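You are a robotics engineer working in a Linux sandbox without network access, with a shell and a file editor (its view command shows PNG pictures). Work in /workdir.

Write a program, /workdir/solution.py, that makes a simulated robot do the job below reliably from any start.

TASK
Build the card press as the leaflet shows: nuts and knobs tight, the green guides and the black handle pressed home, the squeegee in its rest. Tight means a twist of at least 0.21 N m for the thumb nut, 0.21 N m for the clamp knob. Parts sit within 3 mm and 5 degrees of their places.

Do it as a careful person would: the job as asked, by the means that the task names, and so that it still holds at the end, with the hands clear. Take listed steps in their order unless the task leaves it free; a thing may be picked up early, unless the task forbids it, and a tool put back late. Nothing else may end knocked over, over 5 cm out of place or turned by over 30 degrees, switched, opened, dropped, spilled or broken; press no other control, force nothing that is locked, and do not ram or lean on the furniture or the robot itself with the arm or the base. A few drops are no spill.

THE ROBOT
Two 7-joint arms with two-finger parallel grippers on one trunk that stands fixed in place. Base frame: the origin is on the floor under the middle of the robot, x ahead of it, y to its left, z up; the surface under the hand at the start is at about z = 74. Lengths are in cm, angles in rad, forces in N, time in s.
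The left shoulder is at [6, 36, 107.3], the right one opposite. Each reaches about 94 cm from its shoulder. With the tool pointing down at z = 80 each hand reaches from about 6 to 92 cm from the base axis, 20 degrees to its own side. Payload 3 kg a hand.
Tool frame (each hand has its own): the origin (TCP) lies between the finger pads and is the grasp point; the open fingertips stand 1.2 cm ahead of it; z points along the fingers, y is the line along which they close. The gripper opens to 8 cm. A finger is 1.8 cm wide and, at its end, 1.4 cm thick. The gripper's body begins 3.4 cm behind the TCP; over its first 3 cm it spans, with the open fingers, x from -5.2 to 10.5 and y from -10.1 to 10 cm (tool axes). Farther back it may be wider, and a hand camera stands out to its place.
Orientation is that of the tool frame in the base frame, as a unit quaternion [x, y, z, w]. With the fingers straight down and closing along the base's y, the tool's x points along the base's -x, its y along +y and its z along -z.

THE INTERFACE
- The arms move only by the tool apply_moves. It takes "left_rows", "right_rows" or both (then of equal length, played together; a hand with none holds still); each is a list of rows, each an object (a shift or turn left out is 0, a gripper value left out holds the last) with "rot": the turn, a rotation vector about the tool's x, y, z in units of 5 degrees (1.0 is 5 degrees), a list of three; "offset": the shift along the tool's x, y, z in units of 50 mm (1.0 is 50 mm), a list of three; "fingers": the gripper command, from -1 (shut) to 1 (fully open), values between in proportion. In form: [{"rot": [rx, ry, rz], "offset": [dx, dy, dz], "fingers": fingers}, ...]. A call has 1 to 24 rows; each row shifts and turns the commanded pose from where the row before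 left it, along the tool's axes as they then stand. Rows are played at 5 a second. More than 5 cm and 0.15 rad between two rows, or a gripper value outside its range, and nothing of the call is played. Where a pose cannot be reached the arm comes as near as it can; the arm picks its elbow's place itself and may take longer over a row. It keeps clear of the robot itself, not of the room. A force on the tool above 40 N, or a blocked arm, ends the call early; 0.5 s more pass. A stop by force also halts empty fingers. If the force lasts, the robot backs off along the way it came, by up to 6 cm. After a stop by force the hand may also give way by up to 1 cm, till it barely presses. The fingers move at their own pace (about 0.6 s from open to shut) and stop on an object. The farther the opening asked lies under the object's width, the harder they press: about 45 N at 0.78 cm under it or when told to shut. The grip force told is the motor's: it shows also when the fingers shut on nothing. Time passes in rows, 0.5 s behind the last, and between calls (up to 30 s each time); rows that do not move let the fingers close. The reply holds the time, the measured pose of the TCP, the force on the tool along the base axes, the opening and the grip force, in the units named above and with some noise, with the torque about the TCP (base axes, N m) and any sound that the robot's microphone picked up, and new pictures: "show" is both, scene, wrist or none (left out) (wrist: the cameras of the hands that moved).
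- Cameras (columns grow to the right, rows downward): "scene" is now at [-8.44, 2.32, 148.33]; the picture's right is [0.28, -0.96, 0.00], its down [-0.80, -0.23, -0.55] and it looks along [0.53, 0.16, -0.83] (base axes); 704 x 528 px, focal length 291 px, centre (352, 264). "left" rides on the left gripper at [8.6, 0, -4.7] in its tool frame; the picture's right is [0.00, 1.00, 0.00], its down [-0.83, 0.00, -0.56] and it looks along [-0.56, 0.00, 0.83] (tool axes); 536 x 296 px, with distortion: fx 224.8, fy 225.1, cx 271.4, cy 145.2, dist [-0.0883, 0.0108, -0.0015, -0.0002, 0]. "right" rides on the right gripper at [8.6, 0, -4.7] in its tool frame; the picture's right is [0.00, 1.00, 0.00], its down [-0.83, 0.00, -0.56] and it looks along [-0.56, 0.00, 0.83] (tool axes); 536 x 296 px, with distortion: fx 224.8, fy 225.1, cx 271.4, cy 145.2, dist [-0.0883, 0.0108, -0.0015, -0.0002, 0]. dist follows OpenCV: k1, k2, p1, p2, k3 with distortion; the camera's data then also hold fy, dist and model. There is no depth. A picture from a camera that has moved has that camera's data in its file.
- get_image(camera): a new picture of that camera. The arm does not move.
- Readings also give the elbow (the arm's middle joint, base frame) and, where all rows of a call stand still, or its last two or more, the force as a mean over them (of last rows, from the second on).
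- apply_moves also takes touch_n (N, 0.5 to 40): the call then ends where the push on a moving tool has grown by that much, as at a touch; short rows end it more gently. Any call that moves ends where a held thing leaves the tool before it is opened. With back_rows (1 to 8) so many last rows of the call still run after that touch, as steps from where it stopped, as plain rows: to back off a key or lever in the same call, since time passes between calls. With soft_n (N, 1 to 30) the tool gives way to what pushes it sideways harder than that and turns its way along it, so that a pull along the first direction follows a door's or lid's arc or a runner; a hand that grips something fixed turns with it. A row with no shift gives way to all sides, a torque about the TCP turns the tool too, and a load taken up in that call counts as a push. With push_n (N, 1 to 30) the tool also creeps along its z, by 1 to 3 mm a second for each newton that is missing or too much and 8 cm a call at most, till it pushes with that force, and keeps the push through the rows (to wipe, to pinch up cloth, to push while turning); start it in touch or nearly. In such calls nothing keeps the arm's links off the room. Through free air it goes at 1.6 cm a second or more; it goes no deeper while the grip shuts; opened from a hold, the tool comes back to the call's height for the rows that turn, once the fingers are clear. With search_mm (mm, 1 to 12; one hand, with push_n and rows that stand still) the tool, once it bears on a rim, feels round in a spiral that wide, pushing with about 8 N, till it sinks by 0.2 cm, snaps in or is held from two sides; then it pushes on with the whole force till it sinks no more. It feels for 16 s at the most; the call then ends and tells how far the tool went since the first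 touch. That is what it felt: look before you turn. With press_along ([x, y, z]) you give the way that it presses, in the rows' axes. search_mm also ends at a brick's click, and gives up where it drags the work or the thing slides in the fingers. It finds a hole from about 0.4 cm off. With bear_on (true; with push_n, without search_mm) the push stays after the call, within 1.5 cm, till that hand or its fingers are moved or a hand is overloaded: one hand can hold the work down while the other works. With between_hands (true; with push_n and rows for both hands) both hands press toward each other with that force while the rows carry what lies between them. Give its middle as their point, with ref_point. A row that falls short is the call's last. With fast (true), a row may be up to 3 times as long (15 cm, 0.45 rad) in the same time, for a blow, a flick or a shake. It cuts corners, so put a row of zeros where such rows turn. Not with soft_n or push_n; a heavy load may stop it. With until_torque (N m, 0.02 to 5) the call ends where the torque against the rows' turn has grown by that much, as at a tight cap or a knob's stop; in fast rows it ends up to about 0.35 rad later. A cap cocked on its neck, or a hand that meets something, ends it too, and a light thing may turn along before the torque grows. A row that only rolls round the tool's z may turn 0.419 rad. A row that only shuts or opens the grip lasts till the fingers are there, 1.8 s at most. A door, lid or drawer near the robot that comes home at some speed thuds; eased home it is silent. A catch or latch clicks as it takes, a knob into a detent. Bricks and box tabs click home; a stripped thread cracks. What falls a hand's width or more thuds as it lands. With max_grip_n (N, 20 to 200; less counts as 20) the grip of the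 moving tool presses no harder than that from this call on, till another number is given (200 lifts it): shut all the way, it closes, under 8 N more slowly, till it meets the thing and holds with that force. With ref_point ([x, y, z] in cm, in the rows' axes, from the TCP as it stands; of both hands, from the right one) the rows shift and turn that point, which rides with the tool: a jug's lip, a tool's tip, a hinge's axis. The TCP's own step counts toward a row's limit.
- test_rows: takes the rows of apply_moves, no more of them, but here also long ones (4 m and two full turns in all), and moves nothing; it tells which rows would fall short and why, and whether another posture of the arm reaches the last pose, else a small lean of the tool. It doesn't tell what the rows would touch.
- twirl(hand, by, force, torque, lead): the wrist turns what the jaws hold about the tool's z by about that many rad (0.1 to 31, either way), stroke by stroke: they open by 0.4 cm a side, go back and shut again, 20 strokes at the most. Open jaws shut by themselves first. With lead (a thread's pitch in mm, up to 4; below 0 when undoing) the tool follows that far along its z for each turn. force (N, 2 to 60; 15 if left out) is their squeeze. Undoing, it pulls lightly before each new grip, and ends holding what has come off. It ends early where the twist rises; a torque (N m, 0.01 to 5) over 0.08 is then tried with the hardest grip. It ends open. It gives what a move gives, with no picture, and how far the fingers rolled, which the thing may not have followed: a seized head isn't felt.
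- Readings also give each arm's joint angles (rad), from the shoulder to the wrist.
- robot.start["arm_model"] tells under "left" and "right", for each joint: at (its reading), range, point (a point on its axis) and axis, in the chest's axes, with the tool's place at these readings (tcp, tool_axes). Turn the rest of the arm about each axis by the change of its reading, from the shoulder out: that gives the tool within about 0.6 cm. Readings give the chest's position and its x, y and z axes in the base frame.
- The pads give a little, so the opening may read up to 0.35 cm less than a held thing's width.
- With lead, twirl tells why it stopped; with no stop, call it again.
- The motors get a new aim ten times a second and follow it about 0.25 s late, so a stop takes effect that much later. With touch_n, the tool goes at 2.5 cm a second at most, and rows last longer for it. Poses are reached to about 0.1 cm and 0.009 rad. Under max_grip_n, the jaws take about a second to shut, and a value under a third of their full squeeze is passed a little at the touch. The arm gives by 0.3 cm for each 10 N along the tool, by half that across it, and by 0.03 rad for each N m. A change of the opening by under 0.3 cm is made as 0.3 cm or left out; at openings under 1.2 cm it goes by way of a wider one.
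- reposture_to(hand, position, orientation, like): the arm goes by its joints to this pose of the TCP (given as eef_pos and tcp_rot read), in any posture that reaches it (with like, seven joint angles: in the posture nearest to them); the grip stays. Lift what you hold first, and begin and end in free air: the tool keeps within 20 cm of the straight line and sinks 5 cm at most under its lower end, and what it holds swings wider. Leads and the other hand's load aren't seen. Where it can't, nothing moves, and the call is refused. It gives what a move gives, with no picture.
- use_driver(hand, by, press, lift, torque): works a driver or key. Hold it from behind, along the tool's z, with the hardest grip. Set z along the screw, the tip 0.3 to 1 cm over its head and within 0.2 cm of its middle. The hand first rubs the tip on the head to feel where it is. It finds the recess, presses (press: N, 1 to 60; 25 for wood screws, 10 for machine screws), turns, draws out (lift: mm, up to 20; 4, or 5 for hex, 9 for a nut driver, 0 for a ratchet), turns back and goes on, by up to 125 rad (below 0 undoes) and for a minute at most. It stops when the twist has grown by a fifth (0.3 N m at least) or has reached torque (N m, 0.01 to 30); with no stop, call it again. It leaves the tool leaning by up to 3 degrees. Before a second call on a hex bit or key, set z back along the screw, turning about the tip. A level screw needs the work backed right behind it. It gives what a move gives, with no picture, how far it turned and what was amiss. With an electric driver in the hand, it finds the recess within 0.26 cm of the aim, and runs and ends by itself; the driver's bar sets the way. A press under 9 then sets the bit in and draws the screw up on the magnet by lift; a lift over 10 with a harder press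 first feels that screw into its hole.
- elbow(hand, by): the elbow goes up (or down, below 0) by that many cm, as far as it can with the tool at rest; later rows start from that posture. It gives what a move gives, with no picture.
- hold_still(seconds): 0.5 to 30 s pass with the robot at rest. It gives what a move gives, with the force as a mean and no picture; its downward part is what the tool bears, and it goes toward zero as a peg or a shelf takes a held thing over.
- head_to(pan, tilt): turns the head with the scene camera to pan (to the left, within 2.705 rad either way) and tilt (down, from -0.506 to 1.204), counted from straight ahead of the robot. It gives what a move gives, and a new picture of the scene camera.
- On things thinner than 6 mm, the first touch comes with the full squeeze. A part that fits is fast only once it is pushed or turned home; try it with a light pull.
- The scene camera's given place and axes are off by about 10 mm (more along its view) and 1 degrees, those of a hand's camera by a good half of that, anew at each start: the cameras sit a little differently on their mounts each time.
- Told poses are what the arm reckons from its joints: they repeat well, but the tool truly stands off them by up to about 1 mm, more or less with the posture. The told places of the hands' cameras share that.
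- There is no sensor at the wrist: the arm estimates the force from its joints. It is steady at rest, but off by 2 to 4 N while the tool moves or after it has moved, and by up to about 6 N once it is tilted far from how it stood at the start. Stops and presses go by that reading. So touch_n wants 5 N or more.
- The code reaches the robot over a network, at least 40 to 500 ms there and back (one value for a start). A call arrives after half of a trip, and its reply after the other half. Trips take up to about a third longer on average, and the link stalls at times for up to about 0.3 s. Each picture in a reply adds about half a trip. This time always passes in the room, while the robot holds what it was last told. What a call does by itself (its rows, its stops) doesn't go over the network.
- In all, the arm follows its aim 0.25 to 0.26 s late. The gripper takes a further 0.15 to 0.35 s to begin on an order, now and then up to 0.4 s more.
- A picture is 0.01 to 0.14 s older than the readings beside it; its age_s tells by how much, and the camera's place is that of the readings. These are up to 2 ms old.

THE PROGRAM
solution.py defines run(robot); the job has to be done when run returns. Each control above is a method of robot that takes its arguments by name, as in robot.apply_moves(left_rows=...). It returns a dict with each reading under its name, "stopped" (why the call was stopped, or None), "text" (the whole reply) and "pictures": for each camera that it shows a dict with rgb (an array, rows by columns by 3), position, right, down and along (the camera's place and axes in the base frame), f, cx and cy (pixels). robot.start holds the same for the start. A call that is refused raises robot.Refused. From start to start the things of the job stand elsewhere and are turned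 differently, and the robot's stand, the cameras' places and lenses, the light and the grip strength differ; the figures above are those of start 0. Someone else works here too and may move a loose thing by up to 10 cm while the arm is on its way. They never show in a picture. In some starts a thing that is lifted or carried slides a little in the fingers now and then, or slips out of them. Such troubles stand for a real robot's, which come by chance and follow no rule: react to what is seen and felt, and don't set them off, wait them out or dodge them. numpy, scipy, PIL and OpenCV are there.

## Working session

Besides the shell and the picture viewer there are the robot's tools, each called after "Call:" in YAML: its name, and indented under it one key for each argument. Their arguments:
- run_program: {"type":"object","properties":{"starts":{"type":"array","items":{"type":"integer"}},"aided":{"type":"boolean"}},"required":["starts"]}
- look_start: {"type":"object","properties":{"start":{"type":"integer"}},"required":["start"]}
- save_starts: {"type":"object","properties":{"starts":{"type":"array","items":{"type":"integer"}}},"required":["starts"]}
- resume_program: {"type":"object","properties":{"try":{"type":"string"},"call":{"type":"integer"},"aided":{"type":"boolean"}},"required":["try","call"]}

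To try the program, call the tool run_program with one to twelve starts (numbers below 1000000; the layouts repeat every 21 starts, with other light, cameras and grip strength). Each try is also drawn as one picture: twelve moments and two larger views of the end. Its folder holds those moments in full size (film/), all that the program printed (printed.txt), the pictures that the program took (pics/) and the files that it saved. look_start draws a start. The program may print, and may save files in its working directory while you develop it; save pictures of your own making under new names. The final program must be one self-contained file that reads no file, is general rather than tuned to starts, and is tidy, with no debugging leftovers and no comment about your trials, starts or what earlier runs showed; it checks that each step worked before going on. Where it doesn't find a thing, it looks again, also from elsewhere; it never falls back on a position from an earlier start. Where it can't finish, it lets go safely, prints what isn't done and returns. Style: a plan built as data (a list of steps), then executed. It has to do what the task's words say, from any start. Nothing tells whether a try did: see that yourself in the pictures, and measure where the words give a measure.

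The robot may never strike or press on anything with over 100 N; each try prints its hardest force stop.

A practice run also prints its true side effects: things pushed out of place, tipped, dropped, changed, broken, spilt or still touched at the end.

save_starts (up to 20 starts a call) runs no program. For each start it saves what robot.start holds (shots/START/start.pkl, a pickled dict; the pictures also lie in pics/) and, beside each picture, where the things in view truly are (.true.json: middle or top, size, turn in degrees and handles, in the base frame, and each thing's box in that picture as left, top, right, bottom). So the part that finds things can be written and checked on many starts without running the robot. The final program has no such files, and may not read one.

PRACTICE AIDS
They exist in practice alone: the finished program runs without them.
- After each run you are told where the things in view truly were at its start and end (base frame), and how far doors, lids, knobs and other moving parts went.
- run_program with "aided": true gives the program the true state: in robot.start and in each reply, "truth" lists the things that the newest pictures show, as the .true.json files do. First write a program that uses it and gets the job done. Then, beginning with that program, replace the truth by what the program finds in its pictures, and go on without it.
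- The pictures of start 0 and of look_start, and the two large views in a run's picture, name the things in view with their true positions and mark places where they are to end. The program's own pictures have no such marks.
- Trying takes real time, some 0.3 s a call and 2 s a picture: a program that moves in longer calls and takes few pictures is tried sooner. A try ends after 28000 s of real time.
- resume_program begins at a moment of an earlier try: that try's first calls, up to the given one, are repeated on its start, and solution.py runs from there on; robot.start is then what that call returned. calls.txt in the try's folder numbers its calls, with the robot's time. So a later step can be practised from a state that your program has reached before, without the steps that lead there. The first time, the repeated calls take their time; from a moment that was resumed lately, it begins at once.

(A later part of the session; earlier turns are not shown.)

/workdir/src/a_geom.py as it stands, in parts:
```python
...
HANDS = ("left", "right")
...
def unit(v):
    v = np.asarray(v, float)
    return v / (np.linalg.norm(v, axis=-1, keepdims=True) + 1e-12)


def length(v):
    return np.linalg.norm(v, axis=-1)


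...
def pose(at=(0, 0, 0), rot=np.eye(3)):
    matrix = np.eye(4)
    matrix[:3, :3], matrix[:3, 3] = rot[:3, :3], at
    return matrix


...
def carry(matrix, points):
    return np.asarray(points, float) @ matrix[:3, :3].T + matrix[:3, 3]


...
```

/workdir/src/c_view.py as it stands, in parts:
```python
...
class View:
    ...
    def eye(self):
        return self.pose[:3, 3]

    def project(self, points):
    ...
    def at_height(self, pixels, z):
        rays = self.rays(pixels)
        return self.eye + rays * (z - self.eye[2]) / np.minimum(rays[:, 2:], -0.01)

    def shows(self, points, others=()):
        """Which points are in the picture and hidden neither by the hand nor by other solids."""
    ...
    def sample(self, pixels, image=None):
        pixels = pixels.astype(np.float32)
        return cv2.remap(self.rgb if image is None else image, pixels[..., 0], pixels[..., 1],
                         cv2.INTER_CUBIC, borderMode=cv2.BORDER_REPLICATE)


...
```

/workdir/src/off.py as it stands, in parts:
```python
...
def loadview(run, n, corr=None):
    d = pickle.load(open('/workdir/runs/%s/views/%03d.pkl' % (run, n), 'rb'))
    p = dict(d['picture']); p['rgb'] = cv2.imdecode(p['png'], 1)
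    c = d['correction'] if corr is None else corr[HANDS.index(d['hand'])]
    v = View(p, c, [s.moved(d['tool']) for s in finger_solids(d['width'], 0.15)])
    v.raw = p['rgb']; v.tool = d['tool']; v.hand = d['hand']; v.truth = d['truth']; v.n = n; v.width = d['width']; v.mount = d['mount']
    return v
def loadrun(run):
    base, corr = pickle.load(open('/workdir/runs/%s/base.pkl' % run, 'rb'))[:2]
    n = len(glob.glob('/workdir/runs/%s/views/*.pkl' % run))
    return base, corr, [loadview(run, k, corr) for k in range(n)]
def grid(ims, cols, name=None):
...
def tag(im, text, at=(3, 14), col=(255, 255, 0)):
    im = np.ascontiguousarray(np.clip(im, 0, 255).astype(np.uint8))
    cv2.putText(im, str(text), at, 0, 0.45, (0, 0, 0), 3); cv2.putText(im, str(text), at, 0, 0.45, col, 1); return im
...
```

```bash
cd /workdir; grep -h calibrated runs/009*/log.txt runs/010*/log.txt | sed 's/.*calibrated//' | cut -c1-250
```

```text
 [48.47 23.01 76.89] tilt 0.0/-7 yaw -0.1 [4, 4, 4, 3, 4, 4, 4, 4, 4, 3, 4, 4] [0.83, 0.73, 0.72, 0.75, 0.76, 0.77, 0.78, 0.69, 0.7, 0.61, 0.7, 0.69] [-0.03 -0.29 -1.35  0.09  0.44 -0.3 ] [ 0.34 -0.48 -0.32  0.61 -0.1   0.39]
 [48.53 12.92 76.94] tilt 0.0/-1 yaw -0.5 [4, 4, 4, 4, 4, 4, 4, 4, 4, 4, 4, 4] [0.66, 0.57, 0.78, 0.67, 0.54, 0.44, 0.7, 0.69, 0.75, 0.5, 0.7, 0.58] [ 0.02  0.37  0.63 -0.22 -0.09  0.67] [-0.29 -0.72  0.06 -0.18 -0.11  0.07]
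 [43.47 23.01 76.88] tilt 0.0/105 yaw 0.3 [4, 4, 4, 4, 4, 4, 4, 4, 4, 3, 4, 4] [0.71, 0.61, 0.77, 0.72, 0.79, 0.74, 0.75, 0.67, 0.69, 0.66, 0.65, 0.62] [-0.04  0.22  0.63  0.09  0.15 -0.38] [-0.14  0.43  0.12  0.21 -0.06  0.07]
 [48.49 23.02 76.92] tilt 0.0/-113 yaw -0.1 [4, 4, 4, 4, 4, 4, 4, 4, 4, 4, 4, 4] [0.75, 0.77, 0.81, 0.75, 0.72, 0.7, 0.64, 0.75, 0.76, 0.67, 0.64, 0.69] [-0.3   0.33 -0.21  1.06  0.17 -0.31] [ 0.07  0.26  0.79  0.09 -0.42 -1.02]
 [43.45 13.02 76.89] tilt 0.0/-30 yaw -0.2 [4, 4, 4, 4, 4, 4, 4, 4, 4, 3, 3, 4] [0.7, 0.68, 0.72, 0.62, 0.64, 0.68, 0.66, 0.74, 0.71, 0.66, 0.64, 0.69] [-0.52 -0.53 -1.06 -0.73 -0.23  0.17] [-0.15  0.2   1.38 -0.16  0.24 -0.44]
 [48.47 12.98 76.9 ] tilt 0.0/88 yaw 0.2 [4, 4, 4, 4, 4, 4, 4, 4, 4, 3, 4, 4] [0.73, 0.66, 0.71, 0.6, 0.71, 0.69, 0.78, 0.71, 0.75, 0.61, 0.76, 0.69] [-0.33 -0.09 -0.33  0.24  0.08 -0.94] [-0.82 -0.42  0.5   0.12  0.   -0.07]
 [58.46 22.96 76.89] tilt 0.0/109 yaw -0.3 [4, 4, 4, 4, 4, 4, 4, 4, 4, 4, 4, 4] [0.6, 0.63, 0.73, 0.67, 0.61, 0.55, 0.7, 0.73, 0.68, 0.57, 0.57, 0.65] [ 0.08 -0.71 -0.58  0.12 -0.27 -0.13] [-0.27  0.41  0.36  0.01 -0.05 -0.28]
 [48.46 22.95 76.88] tilt 0.0/76 yaw -0.1 [4, 4, 4, 3, 4, 4, 4, 4, 4, 3, 4, 4] [0.74, 0.74, 0.7, 0.77, 0.76, 0.66, 0.67, 0.64, 0.68, 0.58, 0.6, 0.59] [ 0.22 -0.43  0.28  1.14  0.27 -0.01] [-0.15 -0.37  0.41  0.15  0.09  0.  ]
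 [43.47 17.99 76.89] tilt 0.0/62 yaw -0.2 [4, 4, 4, 4, 4, 4, 4, 4, 4, 4, 4, 4] [0.71, 0.72, 0.74, 0.73, 0.65, 0.67, 0.7, 0.74, 0.77, 0.69, 0.76, 0.68] [-0.11  0.19 -0.23  0.36 -0.23 -0.28] [-0.03  0.24 -0.43  0.21 -0.29  0.27]
 [48.47 23.   76.95] tilt 0.0/95 yaw 0.3 [4, 4, 4, 4, 4, 4, 4, 4, 4, 4, 3, 4] [0.66, 0.74, 0.72, 0.61, 0.6, 0.5, 0.65, 0.66, 0.74, 0.63, 0.36, 0.44] [-0.1   0.18 -0.31 -0.65  0.4  -0.25] [-0.39  0.24  1.   -0.08  1.03  0.25]
 [68.49 23.04 76.9 ] tilt 0.0/92 yaw 0.1 [4, 4, 4, 3, 4, 4, 4, 4, 4, 0, 4, 4] [0.7, 0.74, 0.73, 0.55, 0.74, 0.69, 0.6, 0.59, 0.6, 0.55, 0.69, 0.53] [ 0.1   0.42 -1.42  0.53 -0.05 -0.17] [ 0.   -0.1  -0.33 -0.42  0.27  0.07]
 [43.43 22.99 76.86] tilt 0.0/72 yaw -0.0 [4, 4, 4, 3, 4, 4, 4, 4, 4, 4, 4, 4] [0.75, 0.66, 0.74, 0.68, 0.66, 0.7, 0.77, 0.73, 0.72, 0.63, 0.64, 0.72] [ 0.21  0.33  0.3   0.07 -0.31  0.13] [ 0.07  0.12 -0.09 -0.    0.11  0.22]
 [48.39 28.   76.85] tilt 0.0/36 yaw -0.0 [4, 4, 4, 4, 4, 4, 4, 4, 4, 3, 4, 4] [0.57, 0.6, 0.73, 0.63, 0.64, 0.67, 0.69, 0.75, 0.71, 0.67, 0.59, 0.68] [ 0.12 -0.31 -0.4   0.13  0.27 -0.3 ] [-0.71 -0.25  0.6  -0.08 -0.2   0.4 ]
 [43.45 28.01 76.95] tilt 0.0/107 yaw -0.0 [4, 4, 4, 3, 4, 4, 4, 4, 4, 3, 4, 4] [0.8, 0.7, 0.71, 0.53, 0.65, 0.6, 0.71, 0.72, 0.74, 0.7, 0.61, 0.59] [ 0.98  0.17 -1.19  0.05 -0.38  0.04] [ 0.5   0.04 -0.95  0.14 -0.32 -0.08]
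 [53.46 22.97 76.98] tilt 0.0/62 yaw -0.2 [4, 4, 4, 3, 4, 4, 4, 4, 4, 3, 3, 4] [0.72, 0.77, 0.84, 0.74, 0.76, 0.6, 0.71, 0.77, 0.78, 0.63, 0.67, 0.68] [-0.65  0.36 -0.23  0.37 -0.42  0.29] [ 0.61  0.6  -1.11  0.03 -0.01  0.65]
 [58.48 13.   76.9 ] tilt 0.0/85 yaw -0.0 [4, 4, 4, 3, 4, 4, 4, 4, 4, 4, 4, 4] [0.63, 0.68, 0.69, 0.64, 0.63, 0.66, 0.69, 0.78, 0.75, 0.65, 0.72, 0.72] [ 0.12  0.14 -0.06  0.21 -0.25  0.49] [-0.08 -0.16 -0.05  0.08 -0.58 -0.11]
 [63.49 17.95 76.91] tilt 0.0/-9 yaw -0.1 [4, 4, 4, 3, 4, 4, 4, 4, 4, 3, 4, 4] [0.73, 0.69, 0.72, 0.58, 0.61, 0.68, 0.71, 0.58, 0.81, 0.64, 0.75, 0.56] [ 0.05  0.4   0.35  0.1  -0.   -0.08] [ 0.13 -0.33  0.32  0.52  0.22  0.46]
 [53.47 28.03 76.9 ] tilt 0.0/92 yaw 0.0 [4, 4, 4, 4, 4, 4, 4, 4, 4, 0, 4, 4] [0.77, 0.74, 0.78, 0.6, 0.71, 0.64, 0.78, 0.7, 0.74, 0.66, 0.7, 0.72] [-0.3   0.09  1.51 -0.72  0.19 -0.46] [ 0.08 -0.08 -1.07  0.16 -0.07  0.73]
 [58.51 22.93 76.94] tilt 0.0/133 yaw 0.0 [4, 4, 4, 4, 4, 4, 4, 4, 4, 3, 4, 4] [0.62, 0.68, 0.72, 0.66, 0.61, 0.59, 0.62, 0.73, 0.75, 0.62, 0.6, 0.56] [ 0.53  0.54 -0.6   0.21 -0.32  0.03] [-0.54  0.08 -0.21  0.09  0.16 -0.39]
```

```bash
cd /workdir; grep -h rough runs/009*/log.txt runs/010*/log.txt | cut -c8-70 | paste - - -; cd src; python3 -c "
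from off import *
ims=[]
for r in ('010_start12','010_start17'):
    ims+=[tag(loadview(r,n).raw,n) for n in (2,3,4)]
grid(ims,3,'a')
"
```

```text
 rough base 0.83 [47.  23.  76.9] tilt 0.0/0 yaw 0.0	 rough base 0.74 [49.  14.  76.9] tilt 0.0/0 yaw -3.0	 rough base 0.79 [42.5 24.  76.9] tilt 0.0/0 yaw 3.0
 rough base 0.77 [49.5 22.5 76.9] tilt 0.0/0 yaw 0.0	 rough base 0.77 [45.5 13.  76.9] tilt 0.0/0 yaw 3.0	 rough base 0.78 [47.5 11.5 76.9] tilt 0.0/0 yaw -3.0
 rough base 0.78 [61.5 22.5 76.9] tilt 0.0/0 yaw 0.0	 rough base 0.76 [47.  24.  76.9] tilt 0.0/0 yaw -3.0	 rough base 0.77 [46.  19.  76.9] tilt 0.0/0 yaw 0.0
 rough base 0.77 [51.  24.5 76.9] tilt 0.0/0 yaw 3.0	 rough base 0.72 [66.5 24.5 76.9] tilt 0.0/0 yaw -3.0	 rough base 0.76 [47.5 23.5 76.9] tilt 0.0/0 yaw -3.0
 rough base 0.77 [48.  13.5 76.9] tilt 0.0/0 yaw 0.0	 rough base 0.78 [51.5 27.  76.9] tilt 0.0/0 yaw 0.0	 rough base 0.78 [45.  27.5 76.9] tilt 0.0/0 yaw 3.0
 rough base 0.78 [54.  25.  76.9] tilt 0.0/0 yaw -3.0	 rough base 0.77 [61.  13.5 76.9] tilt 0.0/0 yaw -3.0	 rough base 0.78 [58.5 17.5 76.9] tilt 0.0/0 yaw 0.0
 rough base 0.8 [61.  15.5 76.9] tilt 0.0/0 yaw 0.0	 rough base 0.75 [52.5 27.  76.9] tilt 0.0/0 yaw 0.0	 rough base 0.75 [60.  21.5 76.9] tilt 0.0/0 yaw -3.0
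```

View /workdir/v/a.png

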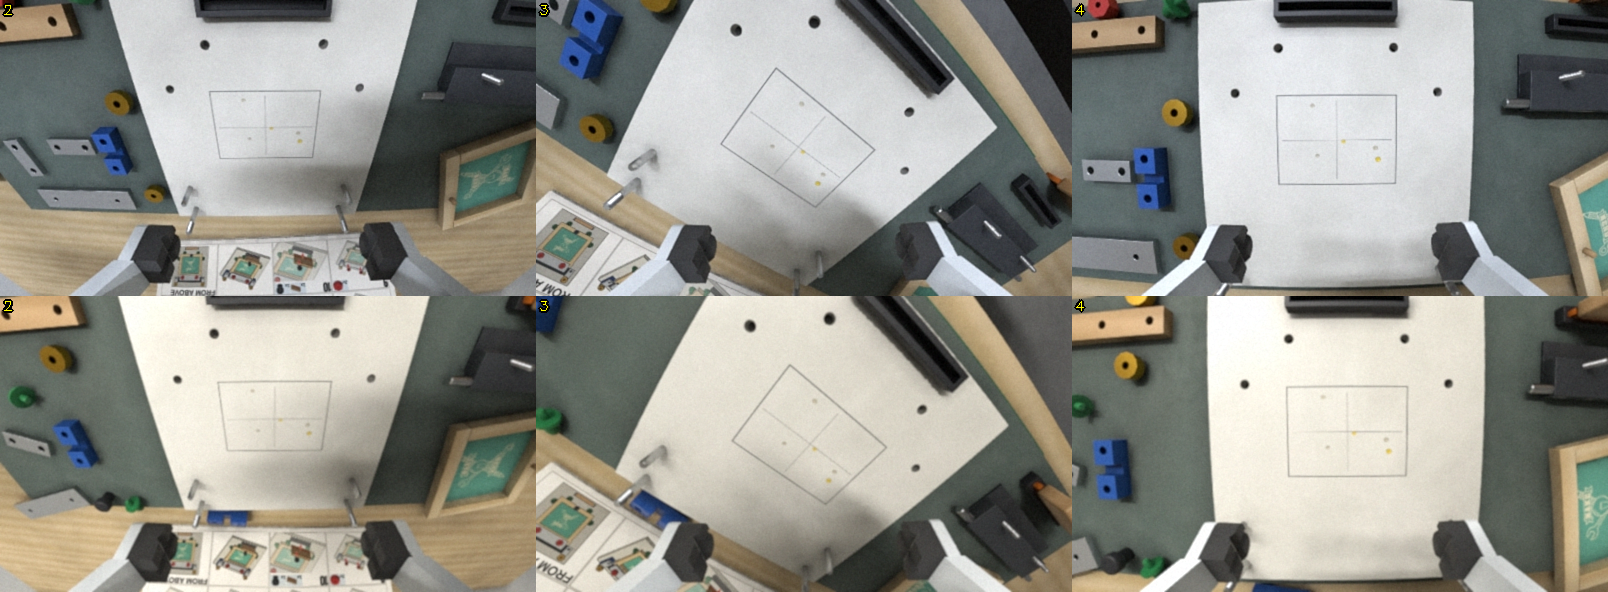

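```bash
cd /workdir/src; cat >> off.py <<'EOF'
RUNS = {k: ('009_start%d' if k < 12 else '010_start%d') % k for k in range(21) if k not in (12, 17)}
def truth(views):
    out = {}
    for v in views:
        for t in v.truth or []: out[(t['name'], tuple(t['centre']))] = t
    return list(out.values())
EOF
cat > m1.py <<'EOF'
from off import *
import time
def mosaic(views, xs, ys, z):
    cell = xs[1]-xs[0]
    total = np.zeros((len(xs), len(ys), 4), np.float32)
    for view in views:
        rows, cols = (np.flatnonzero(abs(a - c) < 19) for a, c in zip((xs, ys), view.eye + 4*unit(view.pose[:3,2]*[1,1,0])))
        if len(rows) < 8 or len(cols) < 8: continue
        pts = np.stack([*np.meshgrid(xs[rows], ys[cols], indexing='ij'), np.full((len(rows), len(cols)), z)], -1)
        px = view.project(pts)
        free = np.zeros(view.rgb.shape[:2], np.uint8); free[1:-1,1:-1] = 1
        for s in view.hand_solids: cv2.fillConvexPoly(free, cv2.convexHull(view.project(s.corners).astype(np.int32)), 0)
        wt = np.clip((cv2.distanceTransform(free, cv2.DIST_L2, 3)-3) / 25, 0, 1) ** 2
        w = view.sample(px, wt).clip(0) * np.exp(-(length(pts[..., :2] - view.eye[:2]) / 7) ** 2)
        total[rows[0]:rows[-1]+1, cols[0]:cols[-1]+1] += np.dstack([view.sample(px) / view.white, np.ones(w.shape)]) * w[..., None]
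    return total[..., :3] / (total[..., 3:] + 1e-12)
def whiten(base, V):
    g = np.stack(np.meshgrid(np.arange(-10, 7.), np.arange(-12, 13.), [0]), -1).reshape(-1, 3)
    pts = carry(base, g); W = {}
    for h in HANDS:
        per = [np.median(v.sample(v.project(pts[v.shows(pts)])[None])[0], 0) for v in V[2:14] if v.hand == h]
        W[h] = np.median(per, 0)
    for v in V: v.white = W[v.hand]
    return W
if __name__ == '__main__':
  ims = []
  for k in map(int, sys.argv[1:]):
    base, corr, V = loadrun(RUNS[k]); print(k, whiten(base, V))
    t = time.time(); m = mosaic(V[14:], base[0,3] + np.arange(-21, 36, .125), base[1,3] + np.arange(-58, 54, .125), 76); print(time.time() - t)
    ims.append(tag(m[::-1, ::-1] ** .8 * 220, k))
  grid(ims, 2, 'a')
EOF
python3 m1.py 0 1 5 8 13 14
```

```text
0 {'left': array([207.08, 201.  , 185.29], dtype=float32), 'right': array([166.86, 155.15, 132.29], dtype=float32)}
0.20002055168151855
1 {'left': array([225.46, 218.65, 203.82], dtype=float32), 'right': array([166.15, 158.48, 143.47], dtype=float32)}
0.18903517723083496
5 {'left': array([186.7 , 179.22, 157.  ], dtype=float32), 'right': array([148.29, 136.07, 112.62], dtype=float32)}
0.19527530670166016
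8 {'left': array([158.01, 149.08, 135.41], dtype=float32), 'right': array([148.06, 135.88, 119.4 ], dtype=float32)}
0.1898660659790039
13 {'left': array([180.22, 173.34, 151.01], dtype=float32), 'right': array([199.62, 193.46, 178.85], dtype=float32)}
0.18791913986206055
14 {'left': array([205.09, 195.44, 174.99], dtype=float32), 'right': array([163.13, 151.71, 134.59], dtype=float32)}
0.18452000617980957/workdir/src/m1.py:30: RuntimeWarning: invalid value encountered in power
  ims.append(tag(m[::-1, ::-1] ** .8 * 220, k))
/workdir/src/off.py:26: RuntimeWarning: invalid value encountered in cast
  im = np.ascontiguousarray(np.clip(im, 0, 255).astype(np.uint8))
```

View /workdir/v/a.png

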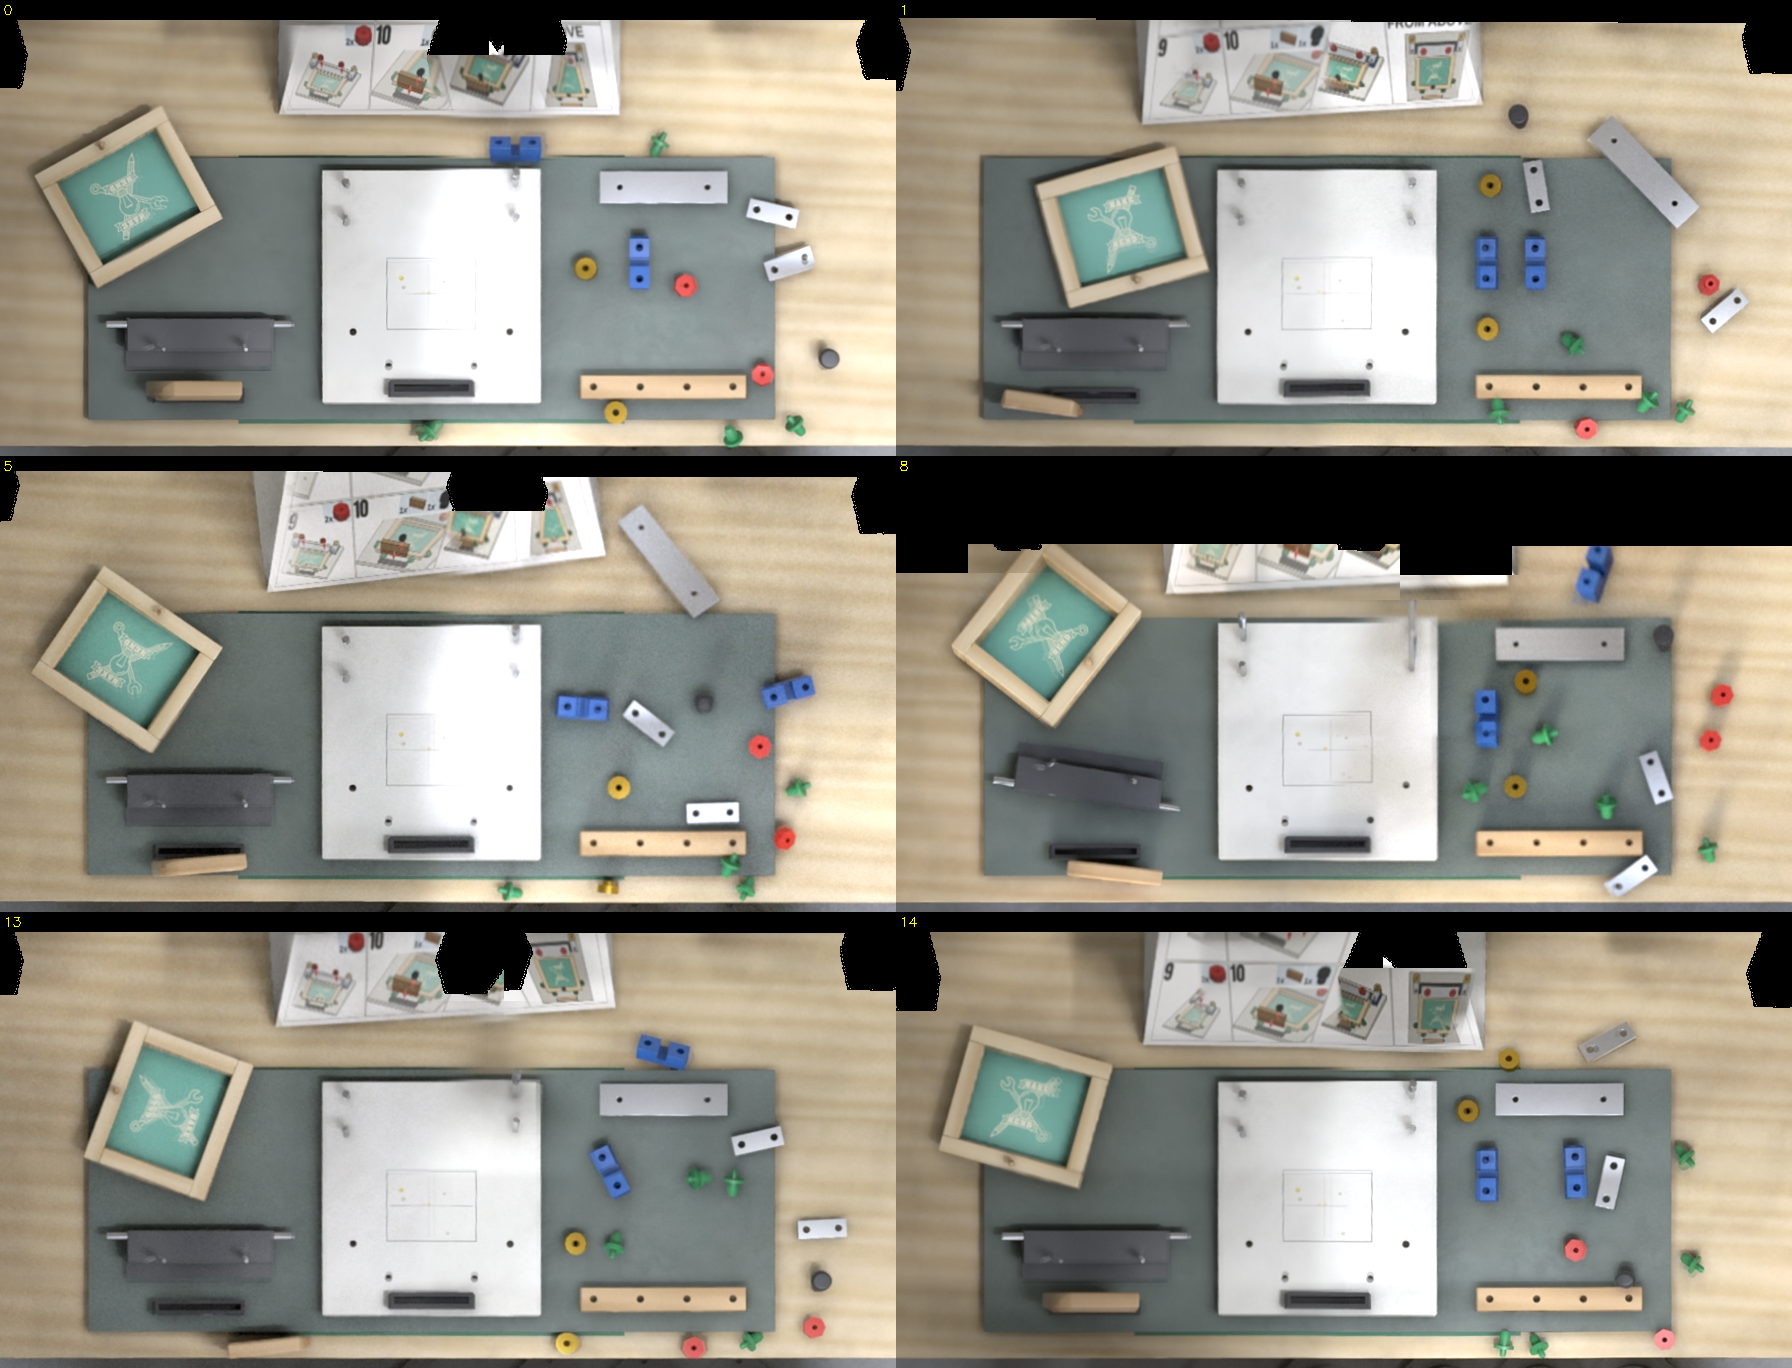

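```bash
cd /workdir/src; cat > m2.py <<'EOF'
from m1 import *
H = np.zeros((700, 700, 4)); H2 = np.zeros((700,700,4))
for k in RUNS:
    base, corr, V = loadrun(RUNS[k]); whiten(base, V)
    for v in V[14:]:
        px = np.mgrid[0:536:2, 0:220:2].reshape(2, -1).T.astype(float)
        p = v.at_height(px, 75) - base[:3, 3]
        ok = (p[:, 0] > -19) & ((p[:, 0] < 17) | (abs(p[:, 1]) > 28) & (p[:,0] < 30)) & (abs(p[:, 1]) < 55)
        c = (v.rgb[px[ok, 1].astype(int), px[ok, 0].astype(int)] + 2) / v.white
        u, w = np.log(c[:, 0] / c[:, 1]), np.log(c[:, 2] / c[:, 1])
        for HH, s in ((H, 175), (H2, 700)):
            np.add.at(HH, (np.clip(350 - w * s, 0, 699).astype(int), np.clip(350 + u * s, 0, 699).astype(int)), np.c_[c, np.ones(len(c))])
ims = []
for HH, s, st in ((H, 175, .5), (H2, 700, .1)):
    HH = cv2.GaussianBlur(HH, (0, 0), 1.5)
    im = cv2.applyColorMap(np.clip(np.log10(HH[..., 3] + .1) * 55 + 55, 0, 255).astype(np.uint8), cv2.COLORMAP_TURBO)[..., ::-1].copy()
    for a in np.arange(-5, 6) * st:
        cv2.line(im, (int(350 + a * s), 0), (int(350 + a * s), 699), (128, 128, 128)); cv2.line(im, (0, int(350 + a * s)), (699, int(350 + a * s)), (128, 128, 128))
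        im = tag(im, '%.1f' % a, (int(350 + a * s), 690)); im = tag(im, '%.1f' % a, (0, int(350 - a * s)))
    ims.append(im)
grid(ims, 2, 'a')
EOF
python3 m2.py
```

```text
(no output)
```

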